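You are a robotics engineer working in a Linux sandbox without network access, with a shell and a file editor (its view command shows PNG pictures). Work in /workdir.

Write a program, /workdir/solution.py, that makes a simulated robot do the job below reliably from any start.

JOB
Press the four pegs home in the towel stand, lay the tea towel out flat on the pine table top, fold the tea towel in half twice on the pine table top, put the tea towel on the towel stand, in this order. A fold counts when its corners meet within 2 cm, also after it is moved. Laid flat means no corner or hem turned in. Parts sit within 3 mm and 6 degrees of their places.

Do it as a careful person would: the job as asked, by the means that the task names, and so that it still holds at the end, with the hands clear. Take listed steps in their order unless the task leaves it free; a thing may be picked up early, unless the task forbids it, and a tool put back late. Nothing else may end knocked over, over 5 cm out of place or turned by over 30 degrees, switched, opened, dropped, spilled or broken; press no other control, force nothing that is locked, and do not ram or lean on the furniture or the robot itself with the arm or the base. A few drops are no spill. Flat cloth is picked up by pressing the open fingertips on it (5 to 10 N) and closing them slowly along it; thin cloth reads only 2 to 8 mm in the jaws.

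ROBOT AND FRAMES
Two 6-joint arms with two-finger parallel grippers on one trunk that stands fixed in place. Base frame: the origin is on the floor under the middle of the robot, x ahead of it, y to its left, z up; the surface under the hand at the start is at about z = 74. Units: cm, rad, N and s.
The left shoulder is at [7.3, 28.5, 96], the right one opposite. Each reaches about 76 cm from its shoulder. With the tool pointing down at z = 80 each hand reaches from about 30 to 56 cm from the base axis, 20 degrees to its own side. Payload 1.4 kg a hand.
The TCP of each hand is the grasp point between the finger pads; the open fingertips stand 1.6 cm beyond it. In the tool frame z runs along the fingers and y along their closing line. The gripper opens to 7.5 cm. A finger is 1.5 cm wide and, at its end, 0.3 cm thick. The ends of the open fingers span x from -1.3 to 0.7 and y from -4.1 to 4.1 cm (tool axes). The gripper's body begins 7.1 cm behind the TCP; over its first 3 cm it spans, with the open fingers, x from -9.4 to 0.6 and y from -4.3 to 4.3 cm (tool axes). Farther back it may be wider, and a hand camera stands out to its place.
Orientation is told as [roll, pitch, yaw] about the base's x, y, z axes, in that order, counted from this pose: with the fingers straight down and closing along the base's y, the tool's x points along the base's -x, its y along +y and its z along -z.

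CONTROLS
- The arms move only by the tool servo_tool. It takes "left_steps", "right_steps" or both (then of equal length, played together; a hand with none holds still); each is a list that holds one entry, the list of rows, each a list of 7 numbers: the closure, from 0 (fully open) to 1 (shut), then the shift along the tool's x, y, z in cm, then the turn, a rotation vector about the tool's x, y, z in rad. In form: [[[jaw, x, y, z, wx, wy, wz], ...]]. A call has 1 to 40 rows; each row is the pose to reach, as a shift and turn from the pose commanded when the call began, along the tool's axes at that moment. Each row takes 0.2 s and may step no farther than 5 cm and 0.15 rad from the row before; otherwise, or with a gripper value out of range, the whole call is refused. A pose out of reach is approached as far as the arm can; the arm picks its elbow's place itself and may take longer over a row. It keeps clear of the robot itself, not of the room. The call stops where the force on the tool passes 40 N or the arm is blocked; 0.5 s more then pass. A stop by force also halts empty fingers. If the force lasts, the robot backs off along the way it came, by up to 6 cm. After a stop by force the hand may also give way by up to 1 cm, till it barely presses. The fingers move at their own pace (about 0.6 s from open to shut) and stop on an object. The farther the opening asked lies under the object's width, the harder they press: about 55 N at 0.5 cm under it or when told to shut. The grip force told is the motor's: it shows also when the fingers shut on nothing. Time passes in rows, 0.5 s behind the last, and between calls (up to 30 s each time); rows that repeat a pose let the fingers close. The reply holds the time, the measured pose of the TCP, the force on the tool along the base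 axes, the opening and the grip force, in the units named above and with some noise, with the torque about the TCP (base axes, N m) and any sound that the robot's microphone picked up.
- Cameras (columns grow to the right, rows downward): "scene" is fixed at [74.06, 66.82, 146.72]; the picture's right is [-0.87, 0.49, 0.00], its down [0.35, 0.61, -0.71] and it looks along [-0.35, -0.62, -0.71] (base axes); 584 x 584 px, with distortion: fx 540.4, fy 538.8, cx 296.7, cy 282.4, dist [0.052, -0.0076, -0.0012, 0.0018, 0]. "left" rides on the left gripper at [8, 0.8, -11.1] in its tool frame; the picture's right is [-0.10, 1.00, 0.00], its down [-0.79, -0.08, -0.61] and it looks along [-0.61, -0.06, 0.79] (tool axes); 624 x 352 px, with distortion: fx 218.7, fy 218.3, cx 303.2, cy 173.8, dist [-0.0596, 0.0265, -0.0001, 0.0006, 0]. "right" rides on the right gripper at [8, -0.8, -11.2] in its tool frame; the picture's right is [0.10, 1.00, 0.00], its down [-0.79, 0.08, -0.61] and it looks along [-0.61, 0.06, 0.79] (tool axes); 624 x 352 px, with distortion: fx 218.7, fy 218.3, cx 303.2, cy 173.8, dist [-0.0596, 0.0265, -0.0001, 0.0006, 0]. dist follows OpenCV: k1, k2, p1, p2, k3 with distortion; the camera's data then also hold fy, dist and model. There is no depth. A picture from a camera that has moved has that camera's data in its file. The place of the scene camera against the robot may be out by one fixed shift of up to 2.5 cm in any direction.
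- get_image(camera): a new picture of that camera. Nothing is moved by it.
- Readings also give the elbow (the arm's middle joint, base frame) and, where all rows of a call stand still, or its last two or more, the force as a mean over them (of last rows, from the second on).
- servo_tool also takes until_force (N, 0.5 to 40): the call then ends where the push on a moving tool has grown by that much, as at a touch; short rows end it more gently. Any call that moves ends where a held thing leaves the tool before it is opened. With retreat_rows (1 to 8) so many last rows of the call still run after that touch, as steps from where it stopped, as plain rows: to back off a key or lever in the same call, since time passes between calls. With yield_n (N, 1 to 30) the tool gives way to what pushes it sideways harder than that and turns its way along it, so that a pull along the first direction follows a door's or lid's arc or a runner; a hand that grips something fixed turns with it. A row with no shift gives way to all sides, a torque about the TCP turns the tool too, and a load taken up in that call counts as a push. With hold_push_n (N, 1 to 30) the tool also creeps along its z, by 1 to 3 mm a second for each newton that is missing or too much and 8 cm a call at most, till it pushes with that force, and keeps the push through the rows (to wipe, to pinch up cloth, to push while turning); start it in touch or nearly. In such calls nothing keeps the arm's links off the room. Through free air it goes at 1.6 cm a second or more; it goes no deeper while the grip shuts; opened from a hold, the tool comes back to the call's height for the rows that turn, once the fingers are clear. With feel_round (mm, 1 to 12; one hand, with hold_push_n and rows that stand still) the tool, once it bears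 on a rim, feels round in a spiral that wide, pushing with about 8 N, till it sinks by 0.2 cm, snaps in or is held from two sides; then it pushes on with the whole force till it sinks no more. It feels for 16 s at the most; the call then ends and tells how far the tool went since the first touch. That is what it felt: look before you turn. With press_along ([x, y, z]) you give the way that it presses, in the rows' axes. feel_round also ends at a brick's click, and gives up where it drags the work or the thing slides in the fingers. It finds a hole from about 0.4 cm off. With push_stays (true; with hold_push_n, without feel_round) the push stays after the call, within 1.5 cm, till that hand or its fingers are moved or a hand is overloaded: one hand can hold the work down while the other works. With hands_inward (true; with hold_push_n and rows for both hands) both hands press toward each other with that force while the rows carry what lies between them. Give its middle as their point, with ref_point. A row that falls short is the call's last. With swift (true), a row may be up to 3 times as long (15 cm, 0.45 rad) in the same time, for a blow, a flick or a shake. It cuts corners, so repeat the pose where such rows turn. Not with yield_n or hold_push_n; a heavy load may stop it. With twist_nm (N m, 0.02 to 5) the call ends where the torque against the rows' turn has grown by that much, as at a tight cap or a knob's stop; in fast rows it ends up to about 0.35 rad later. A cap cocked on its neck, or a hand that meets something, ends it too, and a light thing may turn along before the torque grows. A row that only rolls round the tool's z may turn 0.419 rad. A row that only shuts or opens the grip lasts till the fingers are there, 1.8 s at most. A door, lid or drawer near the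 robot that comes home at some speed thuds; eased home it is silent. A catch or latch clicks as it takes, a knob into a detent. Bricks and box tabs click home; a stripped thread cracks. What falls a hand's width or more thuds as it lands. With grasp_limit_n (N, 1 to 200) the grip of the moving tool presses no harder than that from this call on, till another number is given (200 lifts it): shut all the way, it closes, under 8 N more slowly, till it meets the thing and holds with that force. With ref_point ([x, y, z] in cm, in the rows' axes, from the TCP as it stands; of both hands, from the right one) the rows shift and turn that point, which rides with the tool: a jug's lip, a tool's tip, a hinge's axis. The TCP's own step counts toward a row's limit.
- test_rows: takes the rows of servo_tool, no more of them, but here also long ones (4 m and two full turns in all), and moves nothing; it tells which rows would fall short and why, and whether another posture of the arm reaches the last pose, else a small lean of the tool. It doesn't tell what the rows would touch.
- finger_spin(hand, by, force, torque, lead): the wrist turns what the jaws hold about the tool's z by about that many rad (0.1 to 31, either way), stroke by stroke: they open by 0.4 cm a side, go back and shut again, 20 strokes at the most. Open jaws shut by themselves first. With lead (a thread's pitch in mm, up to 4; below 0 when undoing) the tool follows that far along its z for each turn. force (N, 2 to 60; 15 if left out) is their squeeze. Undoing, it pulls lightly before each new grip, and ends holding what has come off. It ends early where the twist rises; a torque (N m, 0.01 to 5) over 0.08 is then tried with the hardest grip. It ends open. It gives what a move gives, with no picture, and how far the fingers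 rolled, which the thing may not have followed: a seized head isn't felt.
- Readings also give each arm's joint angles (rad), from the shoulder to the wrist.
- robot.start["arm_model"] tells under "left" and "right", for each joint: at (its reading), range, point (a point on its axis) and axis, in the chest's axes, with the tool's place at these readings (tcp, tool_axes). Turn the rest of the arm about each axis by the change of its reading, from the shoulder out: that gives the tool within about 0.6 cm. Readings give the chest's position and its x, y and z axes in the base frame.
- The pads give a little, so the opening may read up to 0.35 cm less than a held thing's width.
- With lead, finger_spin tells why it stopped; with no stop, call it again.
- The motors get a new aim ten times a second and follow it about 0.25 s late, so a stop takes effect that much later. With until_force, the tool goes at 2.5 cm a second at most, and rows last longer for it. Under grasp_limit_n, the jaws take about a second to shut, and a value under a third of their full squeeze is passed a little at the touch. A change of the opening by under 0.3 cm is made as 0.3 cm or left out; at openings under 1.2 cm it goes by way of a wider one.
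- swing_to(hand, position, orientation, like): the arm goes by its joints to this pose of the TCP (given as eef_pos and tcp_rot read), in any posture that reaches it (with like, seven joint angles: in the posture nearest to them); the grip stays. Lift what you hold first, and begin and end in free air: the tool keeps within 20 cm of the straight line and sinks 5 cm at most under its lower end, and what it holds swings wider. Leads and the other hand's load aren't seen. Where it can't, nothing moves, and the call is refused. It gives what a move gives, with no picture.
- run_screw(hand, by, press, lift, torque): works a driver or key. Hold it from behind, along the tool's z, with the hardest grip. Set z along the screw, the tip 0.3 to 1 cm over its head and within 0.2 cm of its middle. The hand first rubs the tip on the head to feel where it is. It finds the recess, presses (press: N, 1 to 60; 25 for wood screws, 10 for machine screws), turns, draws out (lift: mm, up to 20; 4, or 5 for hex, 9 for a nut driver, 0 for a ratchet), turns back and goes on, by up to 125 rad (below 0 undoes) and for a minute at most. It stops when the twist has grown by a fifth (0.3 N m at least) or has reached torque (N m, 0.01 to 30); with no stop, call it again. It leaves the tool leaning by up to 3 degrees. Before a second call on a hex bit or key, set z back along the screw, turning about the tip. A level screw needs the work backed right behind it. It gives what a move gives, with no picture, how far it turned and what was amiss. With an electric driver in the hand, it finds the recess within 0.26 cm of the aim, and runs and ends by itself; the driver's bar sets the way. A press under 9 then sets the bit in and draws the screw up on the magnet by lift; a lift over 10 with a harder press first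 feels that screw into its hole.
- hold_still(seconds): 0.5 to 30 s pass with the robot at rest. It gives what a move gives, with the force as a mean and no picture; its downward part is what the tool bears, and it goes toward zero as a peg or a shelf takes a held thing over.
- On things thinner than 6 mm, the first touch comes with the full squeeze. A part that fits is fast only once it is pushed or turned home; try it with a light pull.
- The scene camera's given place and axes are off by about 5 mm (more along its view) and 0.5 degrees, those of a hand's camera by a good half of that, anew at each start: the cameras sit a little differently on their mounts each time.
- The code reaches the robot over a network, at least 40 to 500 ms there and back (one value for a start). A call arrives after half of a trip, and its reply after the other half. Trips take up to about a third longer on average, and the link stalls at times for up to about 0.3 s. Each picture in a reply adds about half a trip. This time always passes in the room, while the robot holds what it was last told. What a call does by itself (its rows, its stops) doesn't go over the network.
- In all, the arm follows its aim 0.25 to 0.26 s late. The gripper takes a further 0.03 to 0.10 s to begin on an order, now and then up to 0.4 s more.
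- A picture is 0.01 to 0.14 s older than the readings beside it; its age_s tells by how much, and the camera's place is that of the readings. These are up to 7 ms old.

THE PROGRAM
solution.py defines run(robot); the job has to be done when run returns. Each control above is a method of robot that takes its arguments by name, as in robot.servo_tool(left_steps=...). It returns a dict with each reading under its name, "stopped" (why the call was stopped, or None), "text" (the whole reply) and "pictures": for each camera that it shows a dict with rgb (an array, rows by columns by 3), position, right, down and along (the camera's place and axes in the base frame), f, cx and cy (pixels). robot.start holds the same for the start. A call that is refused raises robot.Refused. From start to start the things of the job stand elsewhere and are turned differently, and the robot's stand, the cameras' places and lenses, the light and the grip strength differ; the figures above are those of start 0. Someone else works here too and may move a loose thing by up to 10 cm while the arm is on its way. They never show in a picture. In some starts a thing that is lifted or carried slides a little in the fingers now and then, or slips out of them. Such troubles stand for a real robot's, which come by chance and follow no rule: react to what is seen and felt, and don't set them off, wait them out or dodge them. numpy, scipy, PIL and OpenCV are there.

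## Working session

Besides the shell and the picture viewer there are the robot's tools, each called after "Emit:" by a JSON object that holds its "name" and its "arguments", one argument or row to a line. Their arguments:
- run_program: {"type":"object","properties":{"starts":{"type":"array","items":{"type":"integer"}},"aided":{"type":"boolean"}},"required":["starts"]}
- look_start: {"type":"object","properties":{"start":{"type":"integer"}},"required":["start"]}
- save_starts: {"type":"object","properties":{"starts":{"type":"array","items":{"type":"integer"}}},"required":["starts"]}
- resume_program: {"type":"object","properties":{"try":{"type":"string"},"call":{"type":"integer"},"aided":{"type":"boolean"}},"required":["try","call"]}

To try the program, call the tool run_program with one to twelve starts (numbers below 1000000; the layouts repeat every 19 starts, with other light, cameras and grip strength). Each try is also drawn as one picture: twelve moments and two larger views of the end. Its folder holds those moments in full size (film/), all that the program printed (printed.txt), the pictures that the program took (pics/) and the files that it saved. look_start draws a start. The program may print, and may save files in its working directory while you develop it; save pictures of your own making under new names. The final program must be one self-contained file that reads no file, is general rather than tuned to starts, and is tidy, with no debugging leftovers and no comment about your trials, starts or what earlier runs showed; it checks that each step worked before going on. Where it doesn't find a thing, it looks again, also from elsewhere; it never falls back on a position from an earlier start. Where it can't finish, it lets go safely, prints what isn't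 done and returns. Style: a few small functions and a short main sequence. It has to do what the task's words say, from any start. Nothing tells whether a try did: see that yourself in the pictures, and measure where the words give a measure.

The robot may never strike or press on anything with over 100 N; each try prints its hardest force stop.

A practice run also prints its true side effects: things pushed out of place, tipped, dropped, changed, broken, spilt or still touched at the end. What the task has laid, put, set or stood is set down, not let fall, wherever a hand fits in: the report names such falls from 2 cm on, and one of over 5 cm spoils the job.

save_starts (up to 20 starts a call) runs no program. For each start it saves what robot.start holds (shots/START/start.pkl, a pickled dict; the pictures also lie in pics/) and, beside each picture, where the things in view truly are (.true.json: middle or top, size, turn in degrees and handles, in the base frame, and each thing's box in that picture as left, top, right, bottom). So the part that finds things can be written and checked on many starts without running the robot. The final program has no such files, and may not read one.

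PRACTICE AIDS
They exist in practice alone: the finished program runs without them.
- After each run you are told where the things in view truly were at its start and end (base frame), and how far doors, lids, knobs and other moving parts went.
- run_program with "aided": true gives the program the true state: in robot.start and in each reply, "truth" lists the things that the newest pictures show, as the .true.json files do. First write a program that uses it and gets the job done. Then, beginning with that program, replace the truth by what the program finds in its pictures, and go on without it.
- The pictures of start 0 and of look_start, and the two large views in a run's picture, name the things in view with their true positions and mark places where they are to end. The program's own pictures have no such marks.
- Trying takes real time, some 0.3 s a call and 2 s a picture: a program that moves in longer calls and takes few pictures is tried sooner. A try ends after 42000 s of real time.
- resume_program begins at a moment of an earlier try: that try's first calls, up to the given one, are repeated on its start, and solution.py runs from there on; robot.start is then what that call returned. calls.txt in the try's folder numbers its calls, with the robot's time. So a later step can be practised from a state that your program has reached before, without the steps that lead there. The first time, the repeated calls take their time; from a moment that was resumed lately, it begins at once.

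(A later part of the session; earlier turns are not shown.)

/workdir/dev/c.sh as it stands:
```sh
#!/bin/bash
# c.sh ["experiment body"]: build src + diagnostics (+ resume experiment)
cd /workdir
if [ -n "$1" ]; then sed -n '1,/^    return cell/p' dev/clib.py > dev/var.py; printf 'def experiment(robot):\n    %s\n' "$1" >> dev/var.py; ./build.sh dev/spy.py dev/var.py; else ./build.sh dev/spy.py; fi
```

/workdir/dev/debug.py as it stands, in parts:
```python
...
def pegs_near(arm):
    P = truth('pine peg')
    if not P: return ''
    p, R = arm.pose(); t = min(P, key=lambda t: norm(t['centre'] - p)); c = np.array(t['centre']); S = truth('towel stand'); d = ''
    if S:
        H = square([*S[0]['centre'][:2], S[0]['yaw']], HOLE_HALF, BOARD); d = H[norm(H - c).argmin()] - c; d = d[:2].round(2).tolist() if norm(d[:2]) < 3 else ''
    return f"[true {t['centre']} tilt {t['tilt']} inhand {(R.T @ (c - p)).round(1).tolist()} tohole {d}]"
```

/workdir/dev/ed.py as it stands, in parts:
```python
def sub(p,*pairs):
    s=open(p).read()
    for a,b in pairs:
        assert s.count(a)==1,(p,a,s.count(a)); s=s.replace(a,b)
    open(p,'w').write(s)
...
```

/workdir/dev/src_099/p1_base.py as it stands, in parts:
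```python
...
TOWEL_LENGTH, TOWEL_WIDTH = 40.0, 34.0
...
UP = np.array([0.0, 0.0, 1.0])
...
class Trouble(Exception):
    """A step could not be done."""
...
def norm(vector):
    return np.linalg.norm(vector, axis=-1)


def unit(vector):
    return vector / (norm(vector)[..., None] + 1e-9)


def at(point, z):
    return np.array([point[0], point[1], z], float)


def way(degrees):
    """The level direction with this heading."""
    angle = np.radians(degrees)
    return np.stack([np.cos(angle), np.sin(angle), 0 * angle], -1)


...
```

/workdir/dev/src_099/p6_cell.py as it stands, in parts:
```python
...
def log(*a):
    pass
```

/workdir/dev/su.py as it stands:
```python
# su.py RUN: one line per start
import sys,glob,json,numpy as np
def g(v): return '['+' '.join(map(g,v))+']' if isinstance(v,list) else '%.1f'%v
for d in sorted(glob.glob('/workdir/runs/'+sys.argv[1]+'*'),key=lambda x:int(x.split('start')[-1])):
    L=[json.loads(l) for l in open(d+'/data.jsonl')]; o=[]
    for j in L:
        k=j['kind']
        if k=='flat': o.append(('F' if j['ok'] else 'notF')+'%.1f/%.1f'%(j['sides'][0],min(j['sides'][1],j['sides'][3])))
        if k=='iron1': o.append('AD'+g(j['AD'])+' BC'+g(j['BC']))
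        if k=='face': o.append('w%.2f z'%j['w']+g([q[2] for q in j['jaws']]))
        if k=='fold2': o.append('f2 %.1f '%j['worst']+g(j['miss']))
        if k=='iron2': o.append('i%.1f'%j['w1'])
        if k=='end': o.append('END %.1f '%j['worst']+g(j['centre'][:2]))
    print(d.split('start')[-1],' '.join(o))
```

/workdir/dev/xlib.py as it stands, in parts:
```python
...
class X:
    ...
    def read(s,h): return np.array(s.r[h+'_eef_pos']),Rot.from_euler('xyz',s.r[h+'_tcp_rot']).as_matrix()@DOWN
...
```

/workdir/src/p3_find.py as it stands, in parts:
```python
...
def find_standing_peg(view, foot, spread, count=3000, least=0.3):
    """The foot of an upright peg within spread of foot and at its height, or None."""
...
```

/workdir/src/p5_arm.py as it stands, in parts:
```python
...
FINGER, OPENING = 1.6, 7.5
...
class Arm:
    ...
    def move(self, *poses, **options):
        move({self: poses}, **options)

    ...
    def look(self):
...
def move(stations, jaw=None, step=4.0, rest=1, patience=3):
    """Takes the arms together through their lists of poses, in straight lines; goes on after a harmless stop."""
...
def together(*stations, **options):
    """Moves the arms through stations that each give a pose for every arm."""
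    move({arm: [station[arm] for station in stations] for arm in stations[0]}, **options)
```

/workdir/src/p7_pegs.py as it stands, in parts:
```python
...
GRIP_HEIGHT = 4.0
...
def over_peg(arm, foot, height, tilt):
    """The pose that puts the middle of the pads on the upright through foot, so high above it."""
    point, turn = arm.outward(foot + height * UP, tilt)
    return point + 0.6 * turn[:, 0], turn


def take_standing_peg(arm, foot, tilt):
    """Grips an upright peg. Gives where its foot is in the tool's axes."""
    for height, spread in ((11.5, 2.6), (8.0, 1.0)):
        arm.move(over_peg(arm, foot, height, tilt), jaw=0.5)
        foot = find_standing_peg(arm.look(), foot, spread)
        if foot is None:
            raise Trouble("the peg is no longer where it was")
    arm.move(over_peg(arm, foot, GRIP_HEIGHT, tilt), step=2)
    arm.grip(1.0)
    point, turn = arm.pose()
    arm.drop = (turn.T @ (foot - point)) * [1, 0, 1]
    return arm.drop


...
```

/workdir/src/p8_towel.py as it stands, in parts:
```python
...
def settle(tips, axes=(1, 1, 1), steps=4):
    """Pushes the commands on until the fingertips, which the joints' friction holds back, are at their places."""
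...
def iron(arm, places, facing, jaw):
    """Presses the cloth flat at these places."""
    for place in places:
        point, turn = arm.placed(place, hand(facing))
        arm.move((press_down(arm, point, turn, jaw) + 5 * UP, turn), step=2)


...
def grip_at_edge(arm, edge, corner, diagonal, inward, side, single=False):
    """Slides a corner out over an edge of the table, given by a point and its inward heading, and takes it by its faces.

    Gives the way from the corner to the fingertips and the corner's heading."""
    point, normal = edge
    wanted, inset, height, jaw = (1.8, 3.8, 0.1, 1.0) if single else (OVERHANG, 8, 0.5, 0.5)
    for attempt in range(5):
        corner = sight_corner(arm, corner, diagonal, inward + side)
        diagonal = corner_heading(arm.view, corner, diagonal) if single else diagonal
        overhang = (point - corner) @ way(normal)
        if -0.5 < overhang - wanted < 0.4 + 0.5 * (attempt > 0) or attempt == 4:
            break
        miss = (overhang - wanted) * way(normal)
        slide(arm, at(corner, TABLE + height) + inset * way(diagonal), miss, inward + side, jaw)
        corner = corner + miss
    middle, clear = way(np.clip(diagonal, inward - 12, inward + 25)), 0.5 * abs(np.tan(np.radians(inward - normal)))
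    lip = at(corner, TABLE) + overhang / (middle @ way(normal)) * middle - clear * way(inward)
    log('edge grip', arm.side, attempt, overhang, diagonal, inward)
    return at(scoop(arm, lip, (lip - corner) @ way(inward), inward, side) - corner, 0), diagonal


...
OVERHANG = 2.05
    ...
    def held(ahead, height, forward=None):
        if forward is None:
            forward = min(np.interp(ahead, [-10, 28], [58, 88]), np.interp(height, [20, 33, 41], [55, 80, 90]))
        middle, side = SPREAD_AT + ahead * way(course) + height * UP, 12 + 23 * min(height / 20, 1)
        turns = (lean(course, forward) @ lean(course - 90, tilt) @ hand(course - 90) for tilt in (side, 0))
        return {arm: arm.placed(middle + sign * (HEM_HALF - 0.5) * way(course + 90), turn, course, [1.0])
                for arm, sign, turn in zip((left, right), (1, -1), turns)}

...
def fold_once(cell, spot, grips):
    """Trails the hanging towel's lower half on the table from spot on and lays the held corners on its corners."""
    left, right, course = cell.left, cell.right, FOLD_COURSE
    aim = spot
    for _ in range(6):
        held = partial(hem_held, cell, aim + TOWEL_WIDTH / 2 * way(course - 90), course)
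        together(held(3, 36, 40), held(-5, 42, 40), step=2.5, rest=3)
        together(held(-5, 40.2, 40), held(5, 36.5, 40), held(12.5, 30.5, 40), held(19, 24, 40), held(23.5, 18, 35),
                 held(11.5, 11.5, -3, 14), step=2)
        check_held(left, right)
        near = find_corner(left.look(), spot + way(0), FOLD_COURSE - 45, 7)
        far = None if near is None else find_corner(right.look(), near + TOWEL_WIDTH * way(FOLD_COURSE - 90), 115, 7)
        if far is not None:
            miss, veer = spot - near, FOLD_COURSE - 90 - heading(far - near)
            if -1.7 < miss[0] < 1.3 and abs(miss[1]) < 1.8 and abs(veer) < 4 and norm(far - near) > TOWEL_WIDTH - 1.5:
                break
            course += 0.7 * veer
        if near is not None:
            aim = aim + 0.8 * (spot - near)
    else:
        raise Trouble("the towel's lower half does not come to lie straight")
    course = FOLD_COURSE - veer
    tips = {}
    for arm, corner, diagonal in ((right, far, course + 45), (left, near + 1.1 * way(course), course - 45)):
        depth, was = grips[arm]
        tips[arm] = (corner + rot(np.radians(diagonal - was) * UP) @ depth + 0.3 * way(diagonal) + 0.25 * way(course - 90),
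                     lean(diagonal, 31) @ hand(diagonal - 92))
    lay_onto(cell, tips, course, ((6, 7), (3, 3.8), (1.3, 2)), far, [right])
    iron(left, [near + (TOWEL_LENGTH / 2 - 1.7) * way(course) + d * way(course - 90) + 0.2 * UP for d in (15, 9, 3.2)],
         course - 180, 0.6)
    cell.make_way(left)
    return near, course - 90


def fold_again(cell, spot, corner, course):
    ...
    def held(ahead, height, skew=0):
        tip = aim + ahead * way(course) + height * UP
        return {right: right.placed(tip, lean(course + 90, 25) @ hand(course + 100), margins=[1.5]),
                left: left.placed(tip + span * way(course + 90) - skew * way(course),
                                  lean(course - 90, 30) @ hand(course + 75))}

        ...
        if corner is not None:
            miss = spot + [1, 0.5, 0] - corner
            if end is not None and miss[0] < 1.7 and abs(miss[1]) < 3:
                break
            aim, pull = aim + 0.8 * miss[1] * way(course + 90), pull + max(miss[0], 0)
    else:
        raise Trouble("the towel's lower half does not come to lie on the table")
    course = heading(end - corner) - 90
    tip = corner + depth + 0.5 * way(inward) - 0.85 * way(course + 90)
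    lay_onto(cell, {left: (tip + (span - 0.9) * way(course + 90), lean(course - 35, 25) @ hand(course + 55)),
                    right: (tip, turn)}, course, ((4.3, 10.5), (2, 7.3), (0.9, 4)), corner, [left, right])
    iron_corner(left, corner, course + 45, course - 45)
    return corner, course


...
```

```bash
cd /workdir; python3 dev/su.py 105; cat dev/ed.py; cat build.sh; sed -n 1,30p dev/clib.py
```

```text
83 w0.16 z[-1.6] w0.20 z[-1.4] F33.5/39.7 w0.16 z[-1.7] w0.16 z[-1.6] AD[-0.4 -0.1 0.9] BC[0.6 0.5 0.3] w0.23 z[-2.3 -1.5] f2 1.1 [[0.0 -0.5 0.5] [0.3 -0.4 -0.1] [-0.3 0.4 0.1] [0.3 0.1 0.3]] i1.0 w0.43 z[-3.5 -0.5 -2.6 -2.7] i2.2 END 2.2 [0.1 1.1]
84 w0.19 z[-1.7] w0.19 z[-1.2] F33.6/39.6 w0.15 z[-1.7] w0.19 z[-1.4] AD[0.1 0.1 0.3] BC[0.9 0.7 1.0] w0.25 z[-2.4 -1.8] f2 0.7 [[0.1 -0.5 0.5] [0.2 -0.1 -0.1] [-0.2 0.1 0.1] [0.3 -0.1 0.2]] i0.7 w0.47 z[-3.8 -1.4 -3.2 -3.4] i0.7 END 0.7 [-0.6 0.9]
85 w0.15 z[-2.0] w0.19 z[-1.1] F33.8/39.5 w0.19 z[-1.4] w0.19 z[-1.1] AD[-0.5 -0.2 0.6] BC[-0.3 0.4 0.5] w0.23 z[-2.5 -1.5] f2 2.5 [[-0.3 -1.4 0.5] [0.5 -1.0 -0.1] [-0.5 1.0 0.1] [-0.0 -0.9 0.1]] i2.5 w0.38 z[-3.2 -1.1 -1.6 -2.4] i2.7 END 2.7 [0.5 1.4]
86 w0.18 z[-1.5] w0.18 z[-1.6] F33.7/39.8 w0.16 z[-1.4] w0.18 z[-1.7] AD[-0.1 -0.0 0.4] BC[0.5 0.3 0.2] w0.28 z[-2.6 -1.7] f2 1.5 [[0.6 -1.0 0.7] [0.1 -0.2 -0.1] [-0.1 0.2 0.1] [0.2 0.3 0.3]] i1.4 w0.40 z[-2.9 -1.7 -2.2 -2.3] i1.7 END 1.7 [0.1 1.7]
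87 w0.20 z[-1.4] w0.18 z[-1.7] F33.3/39.1 w0.09 z[-1.2] w0.18 z[-1.6] AD[0.0 0.2 0.2] BC[0.6 0.9 0.6] w0.24 z[-2.5 -1.9] f2 0.9 [[-0.1 -0.5 0.6] [0.4 -0.0 -0.1] [-0.4 0.0 0.1] [0.1 -0.2 0.3]] i0.9 w0.40 z[-3.2 -1.4 -2.5 -2.6] i1.1 END 1.1 [0.3 1.1]
88 w0.18 z[-1.7] w0.18 z[0.2] F33.7/39.5 w0.14 z[-1.1] w0.18 z[-1.4] AD[-1.0 -0.4 0.3] BC[0.9 0.1 0.4] w0.25 z[-2.5 -2.0] f2 1.1 [[0.1 -0.7 0.5] [0.0 0.1 -0.1] [-0.0 -0.1 0.1] [-0.3 0.3 0.2]] i1.0 w0.43 z[-3.2 -2.0 -2.3 -2.8] i1.1 END 1.1 [-0.4 1.9]
89 w0.16 z[-1.3] w0.18 z[-1.5] F33.5/39.0 w0.16 z[-1.2] w0.18 z[-1.8] AD[-0.4 3.1 1.2] BC[0.5 0.5 0.4] w0.36 z[-2.5 1.2]
90 w0.15 z[-1.7] w0.15 z[-1.2] F33.6/39.2 w0.15 z[-1.7] w0.15 z[-1.1] AD[0.6 0.0 0.5] BC[1.1 0.5 0.4] w0.25 z[-2.5 -1.8] f2 1.6 [[-0.6 0.0 0.7] [0.6 0.5 -0.1] [-0.6 -0.5 0.1] [-0.3 -0.5 0.3]] i1.7 w0.40 z[-2.5 -0.4 -2.1 -2.6] i1.6 END 1.6 [0.9 0.2]
91 
92 w0.18 z[-1.9] w0.16 z[-0.8] F33.6/39.5 w0.16 z[-1.4] w0.18 z[-1.6] AD[-0.6 1.5 0.6] BC[0.6 -0.1 0.3] w0.28 z[-2.4 0.1] f2 2.6 [[0.2 -0.2 1.8] [0.0 -0.1 -0.1] [-0.0 0.1 0.1] [1.1 1.6 0.2]] i2.5 w0.44 z[-2.8 -1.4 -1.9 -0.1] i2.8 END 2.8 [0.2 0.9]
93 w0.14 z[-1.7] w0.19 z[-1.3] F33.4/39.1 w0.10 z[-1.1] w0.19 z[-1.4] AD[1.1 0.3 0.5] BC[1.2 0.7 0.4] w0.26 z[-2.5 -1.9] f2 2.4 [[-1.1 -0.2 0.5] [0.5 1.0 0.0] [-0.5 -1.0 0.0] [-0.7 -1.1 0.2]] i2.3 w0.36 z[-2.8 0.3 -1.7 -2.7] i2.6 END 2.6 [0.6 1.1]
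94 w0.18 z[-1.8] w0.20 z[-1.3] F33.5/39.3 w0.16 z[-1.5] w0.20 z[-1.5] AD[-0.2 -0.4 0.6] BC[-0.6 0.3 0.4] w0.27 z[-2.7 -2.0] f2 1.8 [[0.0 -1.2 0.3] [0.1 -0.6 -0.1] [-0.1 0.6 0.1] [-0.3 0.5 0.3]] i1.8 w0.35 z[-2.6 -1.3 -1.2 -1.9] i2.1 END 2.1 [0.5 0.8]
def sub(p,*pairs):
    s=open(p).read()
    for a,b in pairs:
        assert s.count(a)==1,(p,a,s.count(a)); s=s.replace(a,b)
    open(p,'w').write(s)
def swap(p,first,next_,new):
    s=open(p).read(); a=s.index(first); b=s.index(next_,a+1) if next_ else len(s); open(p,'w').write(s[:a]+new+s[b:])
#!/bin/bash
cd /workdir; cat src/p*.py dev/debug.py "$@" > solution.py; python3 -m py_compile solution.py; date


# ---- cloth experiments
CAL = {0: ([47.95, 27.23, -3.31], [[0.04, -0.32, 0.12], [-1.0, -2.45, 2.97], [0.42, -0.54, -2.44]], [0.77, 0.48, -0.97]),
       10: ([51.86, 29.41, 15.08], [[0.03, 0.24, -0.2], [0.26, 3.63, 0.51], [1.71, 1.23, -2.2]], [-0.34, 0.19, -0.4]),
       11: ([51.69, 37.25, -10.38], [[0.09, -0.06, -0.09], [-1.71, -2.7, -1.34], [-0.53, 5.72, -1.86]], [1.24, -1.28, -0.17]),
       12: ([51.42, 35.05, 18.93], [[-0.22, -0.02, 0.34], [0.33, -3.1, 0.7], [0.34, 2.33, -1.18]], [-0.01, -0.02, -0.34]),
       2: ([50.01, 41.83, 8.02], [[0.16, -0.0, -0.01], [-2.04, -1.5, 0.56], [2.08, -1.09, -5.65]], [0.74, -0.22, -0.2]),
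       8: ([50.16, 30.68, 17.93], [[0.08, 0.16, 0.46], [-1.02, 2.84, 1.76], [1.26, -1.53, -2.0]], [-0.6, 0.74, -0.46]),
       9: ([50.64, 35.45, -5.15], [[-0.12, 0.17, -0.27], [0.53, 2.58, -1.02], [0.99, 2.95, -0.11]], [-0.13, -0.29, -0.1])}
def resumed(robot, start=None):
    robot.start = dict(robot.start, **{'chest position': [0, 0, 96.0], 'arm_model': {h: {'point': [[6.0, y, -4.09]]} for h, y in (('left', 30.), ('right', -30.))}})
    cell = Cell(robot); pic = robot.get_image(camera='scene')['pictures']['scene']; eye = np.array(pic['position'])
    if start is None:
        c = truth('towel stand')[0]['centre']; start = min(CAL, key=lambda s: norm(np.array(CAL[s][0][:2]) - c[:2]))
    stand, tw, shift = CAL[start]; tw = np.radians(tw)
    cell.stand, cell.scene_error = np.array(stand), (motion(eye, tw[0]), np.array(shift)); cell.left.twist, cell.right.twist = tw[1:]
    for arm in (cell.left, cell.right):
        arm.jaw = float(arm.width() < 0.8) or 1 - arm.width() / 7.5
        arm.command = arm.reading()
    return cell
def corners():
    return np.array(truth('tea towel')[0]['own_corners'])
def report(cell, name, *hands):
    cell.scene(); T = truth('tea towel'); n = DBG['n']
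    for arm in hands: arm.look()
    if not T: T = truth('tea towel')
    tips = [(a.pose()[0] + FINGER * a.pose()[1][:, 2]).round(1).tolist() + [a.width()] for a in (cell.left, cell.right)]
    log(name, f'v{n}', *([np.array(T[0]['own_corners']), 'open', T[0]['lies_open'], 'top', T[0]['top_z'], {k: v for k, v in T[0].items() if k not in ('name', 'centre', 'corners', 'top_z', 'own_corners', 'lies_open', 'box')} or ''] if T else []), 'tips', tips)
def cpose(arm, tip, along, side, forward=0):
```

```bash
cd /workdir; cp -r src dev/src_105; cat > /tmp/e.py <<'EOF'
exec(open('dev/ed.py').read())
sub('src/p7_pegs.py',
 ("return point + 0.6 * turn[:, 0], turn", "return point + 0.45 * turn[:, 0], turn"),
 ('''    for height, spread in ((11.5, 2.6), (8.0, 1.0)):
        arm.move(over_peg(arm, foot, height, tilt), jaw=0.5)
        foot = find_standing_peg(arm.look(), foot, spread)
        if foot is None:
            raise Trouble("the peg is no longer where it was")
    arm.move(over_peg(arm, foot, GRIP_HEIGHT, tilt), step=2)
''','''    expected, out = foot, unit(at(foot - arm.root, 0))
    for height, spread in ((11.5, 2.6), (8.0, 1.0)):
        arm.move(over_peg(arm, foot, height, tilt), jaw=0.5)
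        foot = find_standing_peg(arm.look(), foot, spread)
        if foot is None:
            raise Trouble("the peg is no longer where it was")
    log('peg seen', (foot - expected) @ out, (foot - expected) @ np.cross(UP, out), tilt, pegs_near(arm))
    if norm(foot - expected) < 2:
        doubt_of_range = min(tilt / 50, 0.75)
        foot = foot + doubt_of_range * ((expected - foot) @ out) * out
    point, turn = over_peg(arm, foot, GRIP_HEIGHT, tilt)
    arm.move((point, turn), step=2)
    settle({arm: point + FINGER * turn[:, 2]}, (1, 1, 0), steps=2)
'''))
sub('src/p8_towel.py',
 ('''        together(held(3, 36, 40), held(-5, 42, 40), step=2.5, rest=3)
        together(held(-5, 40.2, 40), held(5, 36.5, 40), held(12.5, 30.5, 40), held(19, 24, 40), held(23.5, 18, 35),
''','''        together(held(3, 41, 40), held(-5, 43, 40), step=2.5, rest=3)
        together(held(-5, 41.4, 40), held(5, 37.7, 40), held(12.5, 31.5, 40), held(19, 24.6, 40), held(23.5, 18.2, 35),
'''),
 ("near + 1.1 * way(course), course - 45", "near + 1.3 * way(course), course - 45"),
 ("0.3 * way(diagonal) + 0.25 * way(course - 90)", "0.3 * way(diagonal) + 0.45 * way(course - 90)"),
 ('''    iron(left, [near + (TOWEL_LENGTH / 2 - 1.7) * way(course) + d * way(course - 90) + 0.2 * UP for d in (15, 9, 3.2)],
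         course - 180, 0.6)
''','''    crease = near + (TOWEL_LENGTH / 2 - 1.7) * way(course) + 0.2 * UP
    iron(left, [crease + d * way(course - 90) for d in (3.2, 9, 15)], course - 180, 0.6)
    iron(left, [crease + d * way(course - 90) for d in (20, 23.5, 27, 30.5)], course - 180, 1.0)
'''),
 ("tip = corner + depth + 0.5 * way(inward) - 0.85 * way(course + 90)", "tip = corner + depth + 0.65 * way(inward) - 0.5 * way(course + 90)"),
 ("    wanted, inset, height, jaw = (1.8, 3.8, 0.1, 1.0) if single else (OVERHANG, 8, 0.5, 0.5)",
  "    wanted, inset, height, jaw = (1.8, 3.8, 0.1, 1.0) if single else (OVERHANG + 0.25 * (arm.side == 'left'), 8, 0.5, 0.5)"),
)
EOF
python3 /tmp/e.py; dev/c.sh
```

```text
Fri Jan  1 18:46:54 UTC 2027
```

Emit:
{"name": "run_program", "arguments": {
  "starts": [95,96,97,98,99,100,101,102,103,104,110,106],
  "aided": true
}}

```text
start 95: the program ran to its end; ended at 781 s after 616 calls; force stops 0; side effects: none; picture: runs/106_start95/film.png
truly, at the start (base frame, cm): towel stand middle [47.8, 27.0, 74.8], turned -93.0 degrees; pine peg middle [35.9, -19.9, 77.4], turned -88.0 degrees; pine peg middle [36.2, -25.0, 77.4], turned -88.0 degrees; pine peg middle [36.4, -30.2, 77.4], turned -88.0 degrees; pine peg middle [36.6, -35.4, 77.4], turned -88.0 degrees; tea towel middle [58.4, -30.1, 75.2], its own corners [[44.1, -16.2, 74.1], [46.0, -40.5, 74.1], [71.2, -42.8, 74.1], [70.9, -19.5, 74.1]], 48% lying open; pine table top top [69.5, 40.0, 74.0], turned -90.0 degrees; towel stand top [47.8, 27.0, 75.7], turned -93.0 degrees; peg tray middle [36.3, -27.6, 74.6], turned -88.0 degrees
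truly, at the end (base frame, cm): towel stand middle [47.8, 27.0, 74.8], turned -93.0 degrees; pine peg middle [59.2, 14.1, 77.5], turned -37.0 degrees; pine peg middle [60.7, 38.5, 77.5], turned -7.0 degrees; pine peg middle [36.4, 40.0, 77.5], turned 16.0 degrees; pine peg middle [34.8, 15.6, 77.5], turned -13.0 degrees; tea towel middle [49.4, 28.4, 76.2], its own corners [[37.1, 27.8, 76.4], [37.4, 27.5, 75.8], [37.0, 27.9, 75.9], [36.9, 28.2, 76.1]], 27% lying open; pine table top top [69.5, 40.0, 74.0], turned -90.0 degrees; towel stand top [47.8, 27.0, 75.7], turned -93.0 degrees; peg tray middle [36.3, -27.6, 74.6], turned -88.0 degrees
real s 1512

start 96: the program ran to its end; ended at 811 s after 618 calls; force stops 0; side effects: none; picture: runs/106_start96/film.png
truly, at the start (base frame, cm): towel stand middle [51.6, 34.0, 74.8], turned -111.0 degrees; pine peg middle [37.6, -23.8, 77.4], turned -94.0 degrees; pine peg middle [37.2, -29.0, 77.4], turned -94.0 degrees; pine peg middle [36.9, -34.2, 77.4], turned -94.0 degrees; pine peg middle [36.5, -39.4, 77.4], turned -94.0 degrees; tea towel middle [58.4, -30.1, 75.2], its own corners [[44.1, -16.2, 74.1], [46.0, -40.5, 74.1], [71.2, -42.8, 74.1], [70.9, -19.5, 74.1]], 48% lying open; pine table top top [69.5, 40.0, 74.0], turned -90.0 degrees; towel stand top [51.6, 34.0, 75.7], turned -111.0 degrees; peg tray middle [37.1, -31.6, 74.6], turned -94.0 degrees
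truly, at the end (base frame, cm): towel stand middle [51.3, 33.9, 74.8], turned -111.0 degrees; pine peg middle [44.2, 49.7, 77.5], turned 7.0 degrees; pine peg middle [67.1, 41.0, 77.5], turned -5.0 degrees; pine peg middle [35.6, 26.8, 77.5], turned -8.0 degrees; pine peg middle [58.5, 18.2, 77.5], turned -2.0 degrees; tea towel middle [55.6, 34.5, 76.7], its own corners [[41.2, 34.3, 76.2], [62.5, 20.9, 75.0], [41.5, 34.5, 75.8], [41.0, 34.6, 76.0]], 30% lying open; pine table top top [69.5, 40.0, 74.0], turned -90.0 degrees; towel stand top [51.3, 33.9, 75.7], turned -111.0 degrees; peg tray middle [37.1, -31.6, 74.6], turned -94.0 degrees
real s 1534

start 97: the program ran to its end; ended at 915 s after 610 calls; force stops 0; side effects: none; picture: runs/106_start97/film.png
truly, at the start (base frame, cm): towel stand middle [49.7, 41.4, 74.8], turned -82.0 degrees; pine peg middle [37.3, -19.6, 77.4], turned -95.0 degrees; pine peg middle [36.9, -24.8, 77.4], turned -95.0 degrees; pine peg middle [36.5, -30.0, 77.4], turned -95.0 degrees; pine peg middle [36.0, -35.2, 77.4], turned -95.0 degrees; tea towel middle [58.4, -30.1, 75.2], its own corners [[44.1, -16.2, 74.1], [46.0, -40.5, 74.1], [71.2, -42.8, 74.1], [70.9, -19.5, 74.1]], 48% lying open; pine table top top [69.5, 40.0, 74.0], turned -90.0 degrees; towel stand top [49.7, 41.4, 75.7], turned -82.0 degrees; peg tray middle [36.7, -27.4, 74.6], turned -95.0 degrees
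truly, at the end (base frame, cm): towel stand middle [49.6, 41.4, 74.8], turned -82.0 degrees; pine peg middle [63.4, 30.9, 77.5], turned -28.0 degrees; pine peg middle [35.8, 51.8, 77.5], turned 15.0 degrees; pine peg middle [60.0, 55.1, 77.5], turned 10.0 degrees; pine peg middle [39.0, 27.6, 77.5], turned -7.0 degrees; tea towel middle [50.6, 42.9, 76.3], its own corners [[38.7, 39.5, 76.3], [40.3, 39.4, 75.8], [38.8, 39.9, 76.1], [39.0, 41.2, 76.3]], 26% lying open; pine table top top [69.5, 40.0, 74.0], turned -90.0 degrees; towel stand top [49.6, 41.4, 75.7], turned -82.0 degrees; peg tray middle [36.7, -27.4, 74.6], turned -94.0 degrees
real s 1686

start 98: the program ran to its end; ended at 815 s after 624 calls; force stops 0; side effects: none; picture: runs/106_start98/film.png
truly, at the start (base frame, cm): towel stand middle [51.1, 34.1, 74.8], turned -65.0 degrees; pine peg middle [35.9, -23.3, 77.4], turned -89.0 degrees; pine peg middle [36.0, -28.5, 77.4], turned -89.0 degrees; pine peg middle [36.1, -33.7, 77.4], turned -89.0 degrees; pine peg middle [36.2, -38.9, 77.4], turned -89.0 degrees; tea towel middle [58.4, -30.0, 75.2], its own corners [[44.1, -16.1, 74.1], [46.0, -40.4, 74.1], [71.2, -42.7, 74.1], [70.9, -19.5, 74.1]], 48% lying open; pine table top top [69.5, 40.0, 74.0], turned -90.0 degrees; towel stand top [51.1, 34.1, 75.7], turned -65.0 degrees; peg tray middle [36.1, -31.1, 74.6], turned -89.0 degrees
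truly, at the end (base frame, cm): towel stand middle [50.8, 34.2, 74.8], turned -65.0 degrees; pine peg middle [34.6, 40.1, 77.5], turned 0.0 degrees; pine peg middle [56.8, 50.3, 77.5], turned 10.0 degrees; pine peg middle [67.0, 28.2, 77.5], turned 0.0 degrees; pine peg middle [44.8, 18.0, 77.5], turned -7.0 degrees; tea towel middle [55.8, 36.5, 76.6], its own corners [[43.1, 29.3, 75.8], [40.0, 30.1, 75.9], [50.1, 41.1, 75.8], [54.3, 40.8, 75.8]], 32% lying open; pine table top top [69.5, 40.0, 74.0], turned -90.0 degrees; towel stand top [50.8, 34.2, 75.7], turned -65.0 degrees; peg tray middle [36.1, -31.1, 74.6], turned -89.0 degrees
real s 1533

start 99: the program ran to its end; ended at 948 s after 724 calls; force stops 0; side effects: none; picture: runs/106_start99/film.png
truly, at the start (base frame, cm): towel stand middle [52.1, 24.2, 74.8], turned -116.0 degrees; pine peg middle [36.4, -20.9, 77.4], turned -86.0 degrees; pine peg middle [36.8, -26.1, 77.4], turned -86.0 degrees; pine peg middle [37.2, -31.3, 77.4], turned -86.0 degrees; pine peg middle [37.5, -36.5, 77.4], turned -86.0 degrees; tea towel middle [58.4, -30.1, 75.2], its own corners [[44.1, -16.2, 74.1], [46.0, -40.5, 74.1], [71.2, -42.8, 74.1], [70.9, -19.5, 74.1]], 48% lying open; pine table top top [69.5, 40.0, 74.0], turned -90.0 degrees; towel stand top [52.1, 24.2, 75.7], turned -116.0 degrees; peg tray middle [37.0, -28.7, 74.6], turned -86.0 degrees
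truly, at the end (base frame, cm): towel stand middle [52.0, 24.2, 74.8], turned -116.0 degrees; pine peg middle [35.7, 18.6, 77.5], turned -42.0 degrees; pine peg middle [46.4, 40.5, 77.5], turned 0.0 degrees; pine peg middle [68.3, 29.8, 77.5], turned -1.0 degrees; pine peg middle [57.6, 7.9, 77.5], turned -13.0 degrees; tea towel middle [52.5, 25.1, 76.5], its own corners [[40.4, 27.3, 76.0], [40.9, 27.0, 75.8], [41.5, 27.3, 76.0], [41.5, 28.5, 76.0]], 26% lying open; pine table top top [69.5, 40.0, 74.0], turned -90.0 degrees; towel stand top [52.0, 24.2, 75.7], turned -116.0 degrees; peg tray middle [37.0, -28.7, 74.6], turned -86.0 degrees
real s 1728

start 100: the program ran to its end; ended at 799 s after 628 calls; force stops 0; side effects: none; picture: runs/106_start100/film.png
truly, at the start (base frame, cm): towel stand middle [49.5, 34.2, 74.8], turned -69.0 degrees; pine peg middle [38.3, -23.5, 77.4], turned -93.0 degrees; pine peg middle [38.0, -28.7, 77.4], turned -93.0 degrees; pine peg middle [37.7, -33.9, 77.4], turned -93.0 degrees; pine peg middle [37.4, -39.1, 77.4], turned -93.0 degrees; tea towel middle [58.4, -30.1, 75.2], its own corners [[44.1, -16.2, 74.1], [46.0, -40.5, 74.1], [71.2, -42.8, 74.1], [70.9, -19.5, 74.1]], 48% lying open; pine table top top [69.5, 40.0, 74.0], turned -90.0 degrees; towel stand top [49.5, 34.2, 75.7], turned -69.0 degrees; peg tray middle [37.8, -31.3, 74.6], turned -93.0 degrees
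truly, at the end (base frame, cm): towel stand middle [49.4, 34.2, 74.8], turned -69.0 degrees; pine peg middle [33.5, 41.2, 77.5], turned 2.0 degrees; pine peg middle [56.3, 50.1, 77.5], turned 9.0 degrees; pine peg middle [65.1, 27.3, 77.6], turned -5.0 degrees; pine peg middle [42.4, 18.4, 77.5], turned -6.0 degrees; tea towel middle [49.5, 36.3, 76.4], its own corners [[38.6, 30.5, 76.4], [39.5, 30.1, 75.8], [38.5, 30.4, 76.0], [38.9, 30.7, 76.1]], 27% lying open; pine table top top [69.5, 40.0, 74.0], turned -90.0 degrees; towel stand top [49.4, 34.2, 75.7], turned -69.0 degrees; peg tray middle [37.8, -31.3, 74.6], turned -93.0 degrees
real s 1590

start 101: the program ran to its end; ended at 820 s after 629 calls; force stops 0; side effects: none; picture: runs/106_start101/film.png
truly, at the start (base frame, cm): towel stand middle [50.0, 33.9, 74.8], turned -97.0 degrees; pine peg middle [35.8, -19.5, 77.4], turned -89.0 degrees; pine peg middle [35.9, -24.7, 77.4], turned -89.0 degrees; pine peg middle [36.0, -29.9, 77.4], turned -89.0 degrees; pine peg middle [36.0, -35.1, 77.4], turned -89.0 degrees; tea towel middle [58.4, -30.1, 75.2], its own corners [[44.1, -16.2, 74.1], [46.0, -40.5, 74.1], [71.2, -42.8, 74.1], [70.9, -19.5, 74.1]], 48% lying open; pine table top top [69.5, 40.0, 74.0], turned -90.0 degrees; towel stand top [50.0, 33.9, 75.7], turned -97.0 degrees; peg tray middle [35.9, -27.3, 74.6], turned -89.0 degrees
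truly, at the end (base frame, cm): towel stand middle [50.0, 33.9, 74.8], turned -96.0 degrees; pine peg middle [60.7, 20.4, 77.5], turned -34.0 degrees; pine peg middle [63.5, 44.6, 77.5], turned -1.0 degrees; pine peg middle [39.2, 47.4, 77.5], turned 20.0 degrees; pine peg middle [36.5, 23.1, 77.5], turned -6.0 degrees; tea towel middle [49.8, 35.0, 76.5], its own corners [[38.0, 33.7, 76.2], [38.2, 34.0, 75.8], [38.3, 34.5, 75.9], [38.8, 35.2, 76.2]], 24% lying open; pine table top top [69.5, 40.0, 74.0], turned -90.0 degrees; towel stand top [50.0, 33.9, 75.7], turned -96.0 degrees; peg tray middle [35.9, -27.3, 74.6], turned -89.0 degrees
real s 1573

start 102: the program ran to its end; ended at 500 s after 378 calls; force stops 0; side effects: tea towel is still touched; picture: runs/106_start102/film.png
truly, at the start (base frame, cm): towel stand middle [48.9, 41.0, 74.8], turned -74.0 degrees; pine peg middle [37.4, -23.5, 77.4], turned -94.0 degrees; pine peg middle [37.1, -28.7, 77.4], turned -94.0 degrees; pine peg middle [36.8, -33.9, 77.4], turned -94.0 degrees; pine peg middle [36.5, -39.1, 77.4], turned -94.0 degrees; tea towel middle [58.4, -30.1, 75.2], its own corners [[44.1, -16.2, 74.1], [46.0, -40.5, 74.1], [71.2, -42.8, 74.1], [70.9, -19.5, 74.1]], 48% lying open; pine table top top [69.5, 40.0, 74.0], turned -90.0 degrees; towel stand top [48.9, 41.0, 75.7], turned -74.0 degrees; peg tray middle [37.0, -31.3, 74.6], turned -94.0 degrees
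truly, at the end (base frame, cm): towel stand middle [48.8, 41.0, 74.8], turned -74.0 degrees; pine peg middle [57.2, 56.1, 77.5], turned 5.0 degrees; pine peg middle [33.7, 49.4, 77.5], turned 20.0 degrees; pine peg middle [63.9, 32.6, 77.5], turned -2.0 degrees; pine peg middle [40.4, 25.9, 77.5], turned 4.0 degrees; tea towel middle [48.5, -16.1, 74.8], its own corners [[26.3, -2.5, 72.2], [48.7, -21.7, 84.1], [66.2, -33.5, 74.1], [64.3, -0.1, 74.1]], 74% lying open; pine table top top [69.5, 40.0, 74.0], turned -90.0 degrees; towel stand top [48.8, 41.0, 75.7], turned -74.0 degrees; peg tray middle [36.9, -31.3, 74.6], turned -93.0 degrees
<run_path>.Trouble: the towel slipped out of the fingers
real s 757

start 103: the program ran to its end; ended at 815 s after 627 calls; force stops 0; side effects: none; picture: runs/106_start103/film.png
truly, at the start (base frame, cm): towel stand middle [50.2, 30.3, 74.8], turned -72.0 degrees; pine peg middle [37.4, -20.1, 77.4], turned -91.0 degrees; pine peg middle [37.3, -25.3, 77.4], turned -91.0 degrees; pine peg middle [37.3, -30.5, 77.4], turned -91.0 degrees; pine peg middle [37.2, -35.7, 77.4], turned -91.0 degrees; tea towel middle [58.4, -30.1, 75.2], its own corners [[44.1, -16.2, 74.1], [46.0, -40.5, 74.1], [71.2, -42.8, 74.1], [70.9, -19.5, 74.1]], 48% lying open; pine table top top [69.5, 40.0, 74.0], turned -90.0 degrees; towel stand top [50.2, 30.3, 75.7], turned -72.0 degrees; peg tray middle [37.3, -27.9, 74.6], turned -91.0 degrees
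truly, at the end (base frame, cm): towel stand middle [50.2, 30.2, 74.8], turned -72.0 degrees; pine peg middle [65.5, 22.3, 77.5], turned -33.0 degrees; pine peg middle [34.8, 38.2, 77.5], turned -2.0 degrees; pine peg middle [58.1, 45.6, 77.5], turned 9.0 degrees; pine peg middle [42.2, 14.9, 77.5], turned -20.0 degrees; tea towel middle [49.9, 31.7, 76.3], its own corners [[38.7, 26.3, 76.5], [39.2, 27.1, 75.9], [38.8, 26.9, 76.2], [38.4, 26.9, 76.4]], 26% lying open; pine table top top [69.5, 40.0, 74.0], turned -90.0 degrees; towel stand top [50.2, 30.2, 75.7], turned -72.0 degrees; peg tray middle [37.3, -27.9, 74.6], turned -91.0 degrees
real s 1567

start 104: the program ran to its end; ended at 940 s after 710 calls; force stops 0; side effects: none; picture: runs/106_start104/film.png
truly, at the start (base frame, cm): towel stand middle [50.0, 35.6, 74.8], turned -95.0 degrees; pine peg middle [37.8, -24.1, 77.4], turned -89.0 degrees; pine peg middle [37.9, -29.3, 77.4], turned -89.0 degrees; pine peg middle [38.0, -34.5, 77.4], turned -89.0 degrees; pine peg middle [38.1, -39.7, 77.4], turned -89.0 degrees; tea towel middle [58.4, -30.1, 75.2], its own corners [[44.1, -16.2, 74.1], [46.0, -40.5, 74.1], [71.2, -42.8, 74.1], [70.9, -19.5, 74.1]], 48% lying open; pine table top top [69.5, 40.0, 74.0], turned -90.0 degrees; towel stand top [50.0, 35.6, 75.7], turned -95.0 degrees; peg tray middle [37.9, -31.9, 74.6], turned -89.0 degrees
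truly, at the end (base frame, cm): towel stand middle [49.8, 35.5, 74.8], turned -95.0 degrees; pine peg middle [38.6, 48.6, 77.5], turned 13.0 degrees; pine peg middle [63.0, 46.6, 77.5], turned 3.0 degrees; pine peg middle [36.6, 24.3, 77.5], turned 1.0 degrees; pine peg middle [60.9, 22.3, 77.5], turned 4.0 degrees; tea towel middle [51.5, 36.6, 76.7], its own corners [[39.1, 35.2, 76.3], [40.3, 32.9, 75.8], [39.5, 34.3, 75.9], [40.0, 35.4, 76.1]], 26% lying open; pine table top top [69.5, 40.0, 74.0], turned -90.0 degrees; towel stand top [49.8, 35.5, 75.7], turned -95.0 degrees; peg tray middle [37.9, -31.9, 74.6], turned -89.0 degrees
real s 1629

start 110: the program ran to its end; ended at 368 s after 220 calls; force stops 0; side effects: none; picture: runs/106_start110/film.png
truly, at the start (base frame, cm): towel stand middle [51.7, 41.1, 74.8], turned -104.0 degrees; pine peg middle [36.8, -19.1, 77.4], turned -89.0 degrees; pine peg middle [36.9, -24.3, 77.4], turned -89.0 degrees; pine peg middle [36.9, -29.5, 77.4], turned -89.0 degrees; pine peg middle [37.0, -34.7, 77.4], turned -89.0 degrees; tea towel middle [58.4, -30.1, 75.2], its own corners [[44.1, -16.2, 74.1], [46.0, -40.5, 74.1], [71.2, -42.8, 74.1], [70.9, -19.5, 74.1]], 48% lying open; pine table top top [69.5, 40.0, 74.0], turned -90.0 degrees; towel stand top [51.7, 41.1, 75.7], turned -104.0 degrees; peg tray middle [36.9, -26.9, 74.6], turned -89.0 degrees
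truly, at the end (base frame, cm): towel stand middle [51.7, 41.1, 74.8], turned -104.0 degrees; pine peg middle [36.8, -19.1, 77.4], turned -89.0 degrees; pine peg middle [66.6, 50.0, 77.5], turned 4.0 degrees; pine peg middle [40.2, -3.9, 77.0], turned -53.0 degrees; pine peg middle [37.0, -34.7, 77.4], turned -89.0 degrees; tea towel middle [58.4, -30.1, 75.2], its own corners [[44.1, -16.2, 74.1], [46.0, -40.5, 74.1], [71.2, -42.8, 74.1], [70.9, -19.5, 74.1]], 48% lying open; pine table top top [69.5, 40.0, 74.0], turned -90.0 degrees; towel stand top [51.7, 41.1, 75.7], turned -104.0 degrees; peg tray middle [36.9, -26.9, 74.6], turned -89.0 degrees
<run_path>.Trouble: the peg is no longer where it was
real s 388

start 106: the program ran to its end; ended at 839 s after 615 calls; force stops 0; side effects: none; picture: runs/106_start106/film.png
truly, at the start (base frame, cm): towel stand middle [51.5, 37.4, 74.8], turned -100.0 degrees; pine peg middle [36.8, -21.0, 77.4], turned -94.0 degrees; pine peg middle [36.4, -26.2, 77.4], turned -94.0 degrees; pine peg middle [36.1, -31.4, 77.4], turned -94.0 degrees; pine peg middle [35.8, -36.5, 77.4], turned -94.0 degrees; tea towel middle [58.4, -30.1, 75.2], its own corners [[44.1, -16.2, 74.1], [46.0, -40.5, 74.1], [71.2, -42.8, 74.1], [70.9, -19.5, 74.1]], 48% lying open; pine table top top [69.5, 40.0, 74.0], turned -90.0 degrees; towel stand top [51.5, 37.4, 75.7], turned -100.0 degrees; peg tray middle [36.3, -28.8, 74.6], turned -94.0 degrees
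truly, at the end (base frame, cm): towel stand middle [51.3, 37.3, 74.8], turned -101.0 degrees; pine peg middle [61.0, 23.1, 77.5], turned -34.0 degrees; pine peg middle [65.5, 47.1, 77.5], turned 1.0 degrees; pine peg middle [41.5, 51.6, 77.5], turned 14.0 degrees; pine peg middle [37.1, 27.6, 77.5], turned -3.0 degrees; tea towel middle [51.3, 37.1, 76.5], its own corners [[39.3, 35.2, 76.4], [39.9, 34.4, 75.8], [39.3, 35.2, 75.8], [39.9, 35.5, 76.2]], 27% lying open; pine table top top [69.5, 40.0, 74.0], turned -90.0 degrees; towel stand top [51.3, 37.3, 75.7], turned -101.0 degrees; peg tray middle [36.3, -28.8, 74.6], turned -94.0 degrees
real s 1547
```

```bash
cd /workdir; python3 dev/su.py 106; grep -l -E "RETRY|Traceback" runs/106*/log.txt
```

```text
95 w0.16 z[-1.7] w0.19 z[-0.7] F33.7/39.6 w0.17 z[-1.1] w0.18 z[-1.0] AD[0.2 -0.3 0.5] BC[2.1 0.1 1.0] w0.25 z[-2.4 -2.3] f2 0.8 [[-0.1 0.1 0.7] [0.3 0.1 -0.1] [-0.3 -0.1 0.1] [-0.5 0.1 0.2]] i0.8 w0.40 z[-1.9 -0.9 -1.8 -2.1] i0.9 END 0.9 [1.3 1.5]
96 w0.15 z[-1.1] w0.18 z[-1.3] F33.4/39.7 w0.14 z[-0.6] w0.18 z[-1.4] AD[0.2 -0.4 0.7] BC[2.8 -0.0 0.8] w0.26 z[-2.1 -2.0] f2 1.9 [[0.2 -0.8 0.6] [0.1 0.9 0.0] [-0.1 -0.9 0.0] [-0.2 -0.8 0.3]] i1.9 w0.33 z[-2.7 1.6 -1.8 -2.6] AD[-0.1 -0.4 0.2] BC[6.1 -24.3 -0.8] END 25.5 [3.5 0.5]
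97 w0.15 z[-1.6] w0.19 z[-1.4] F33.5/39.5 w0.15 z[-1.5] w0.19 z[-1.4] AD[-0.5 -0.2 0.3] BC[0.0 0.0 0.4] w0.25 z[-2.8 -2.1] f2 1.7 [[-0.1 -0.5 0.5] [0.2 -0.2 -0.1] [-0.2 0.2 0.1] [-0.6 1.2 0.3]] i1.6 w0.40 z[-3.3 -0.6 -2.3 -2.4] i2.3 END 2.3 [0.9 1.1]
98 w0.18 z[-2.0] w0.11 z[-0.7] F33.6/39.0 w0.18 z[-0.9] w0.18 z[-1.5] AD[-2.0 -1.5 0.4] BC[0.6 -0.2 0.4] w0.18 z[-2.7 1.7] f2 26.1 [[-0.5 -12.9 0.4] [0.1 -13.1 0.3] [-0.1 13.1 -0.3] [14.0 0.4 -0.1]] i25.6 w0.29 z[3.5 -2.4] i17.9 END 17.9 [5.1 2.1]
99 w0.19 z[-2.2] w0.19 z[-1.6] F33.5/39.7 w0.16 z[-1.6] w0.19 z[-1.5] AD[0.4 -0.3 0.4] BC[-0.2 0.2 0.2] w0.24 z[-2.0 -1.7] f2 1.7 [[-0.6 -0.1 0.4] [-0.1 -0.4 -0.1] [0.1 0.4 0.1] [-0.8 1.2 0.1]] i1.8 w0.41 z[-2.7 -1.6 -1.4 -1.9] i1.6 END 1.6 [0.5 0.6]
100 w0.20 z[-2.3] w0.20 z[-1.5] F33.1/39.6 w0.18 z[-1.4] w0.17 z[-1.4] AD[0.0 -0.1 0.7] BC[1.8 0.3 0.2] w0.27 z[-2.4 -1.9] f2 1.2 [[-0.3 0.2 0.7] [0.5 -0.1 -0.1] [-0.5 0.1 0.1] [-0.0 0.5 0.2]] i1.2 w0.41 z[-3.0 -1.2 -2.5 -2.4] i1.1 END 1.1 [-0.2 2.1]
101 w0.17 z[-1.6] w0.20 z[-1.6] F33.4/39.3 w0.17 z[-1.4] w0.17 z[-1.8] AD[-0.2 -0.4 0.4] BC[0.2 0.2 0.3] w0.26 z[-2.5 -1.9] f2 1.5 [[0.1 -0.5 0.3] [0.2 -0.2 -0.1] [-0.2 0.2 0.1] [-0.1 1.0 0.3]] i1.5 w0.40 z[-3.5 -2.3 -2.7 -2.7] i1.7 END 1.7 [-0.2 0.8]
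102 w0.18 z[-1.5] w0.00 z[1.7]
103 w0.18 z[-1.9] w0.18 z[-1.6] F33.8/39.2 w0.18 z[-1.1] w0.18 z[-1.8] AD[0.1 -0.3 0.8] BC[2.5 0.1 0.2] w0.26 z[-2.0 -1.8] f2 1.2 [[0.3 -0.3 0.9] [0.1 0.3 -0.1] [-0.1 -0.3 0.1] [-0.3 -0.0 0.2]] i0.9 w0.44 z[-4.0 -1.3 -3.2 -3.7] i1.1 END 1.1 [-0.7 1.5]
104 w0.19 z[-1.5] w0.19 z[-0.6] F33.9/39.7 w0.14 z[-0.7] w0.19 z[-1.2] AD[-0.1 -0.2 0.6] BC[1.6 0.2 0.8] w0.26 z[-3.2 -1.9] f2 2.6 [[-1.5 0.9 0.8] [0.6 -0.4 -0.1] [-0.6 0.4 0.1] [-0.8 1.6 0.2]] i2.7 w0.37 z[-2.6 -0.7 -1.6 -1.6] i2.6 END 2.6 [1.0 1.4]
106 w0.17 z[-1.8] w0.14 z[-1.0] F33.3/39.3 w0.17 z[-1.5] w0.17 z[-1.4] AD[-0.0 0.1 0.2] BC[1.1 0.3 0.3] w0.25 z[-2.1 -1.3] f2 1.4 [[-0.6 0.4 0.7] [0.5 -0.2 -0.1] [-0.5 0.2 0.1] [-0.2 0.8 0.3]] i1.4 w0.39 z[-3.5 -1.4 -2.6 -2.7] i1.2 END 1.2 [0.2 0.1]
110 
runs/106_start102/log.txt
runs/106_start104/log.txt
runs/106_start110/log.txt
runs/106_start99/log.txt
```

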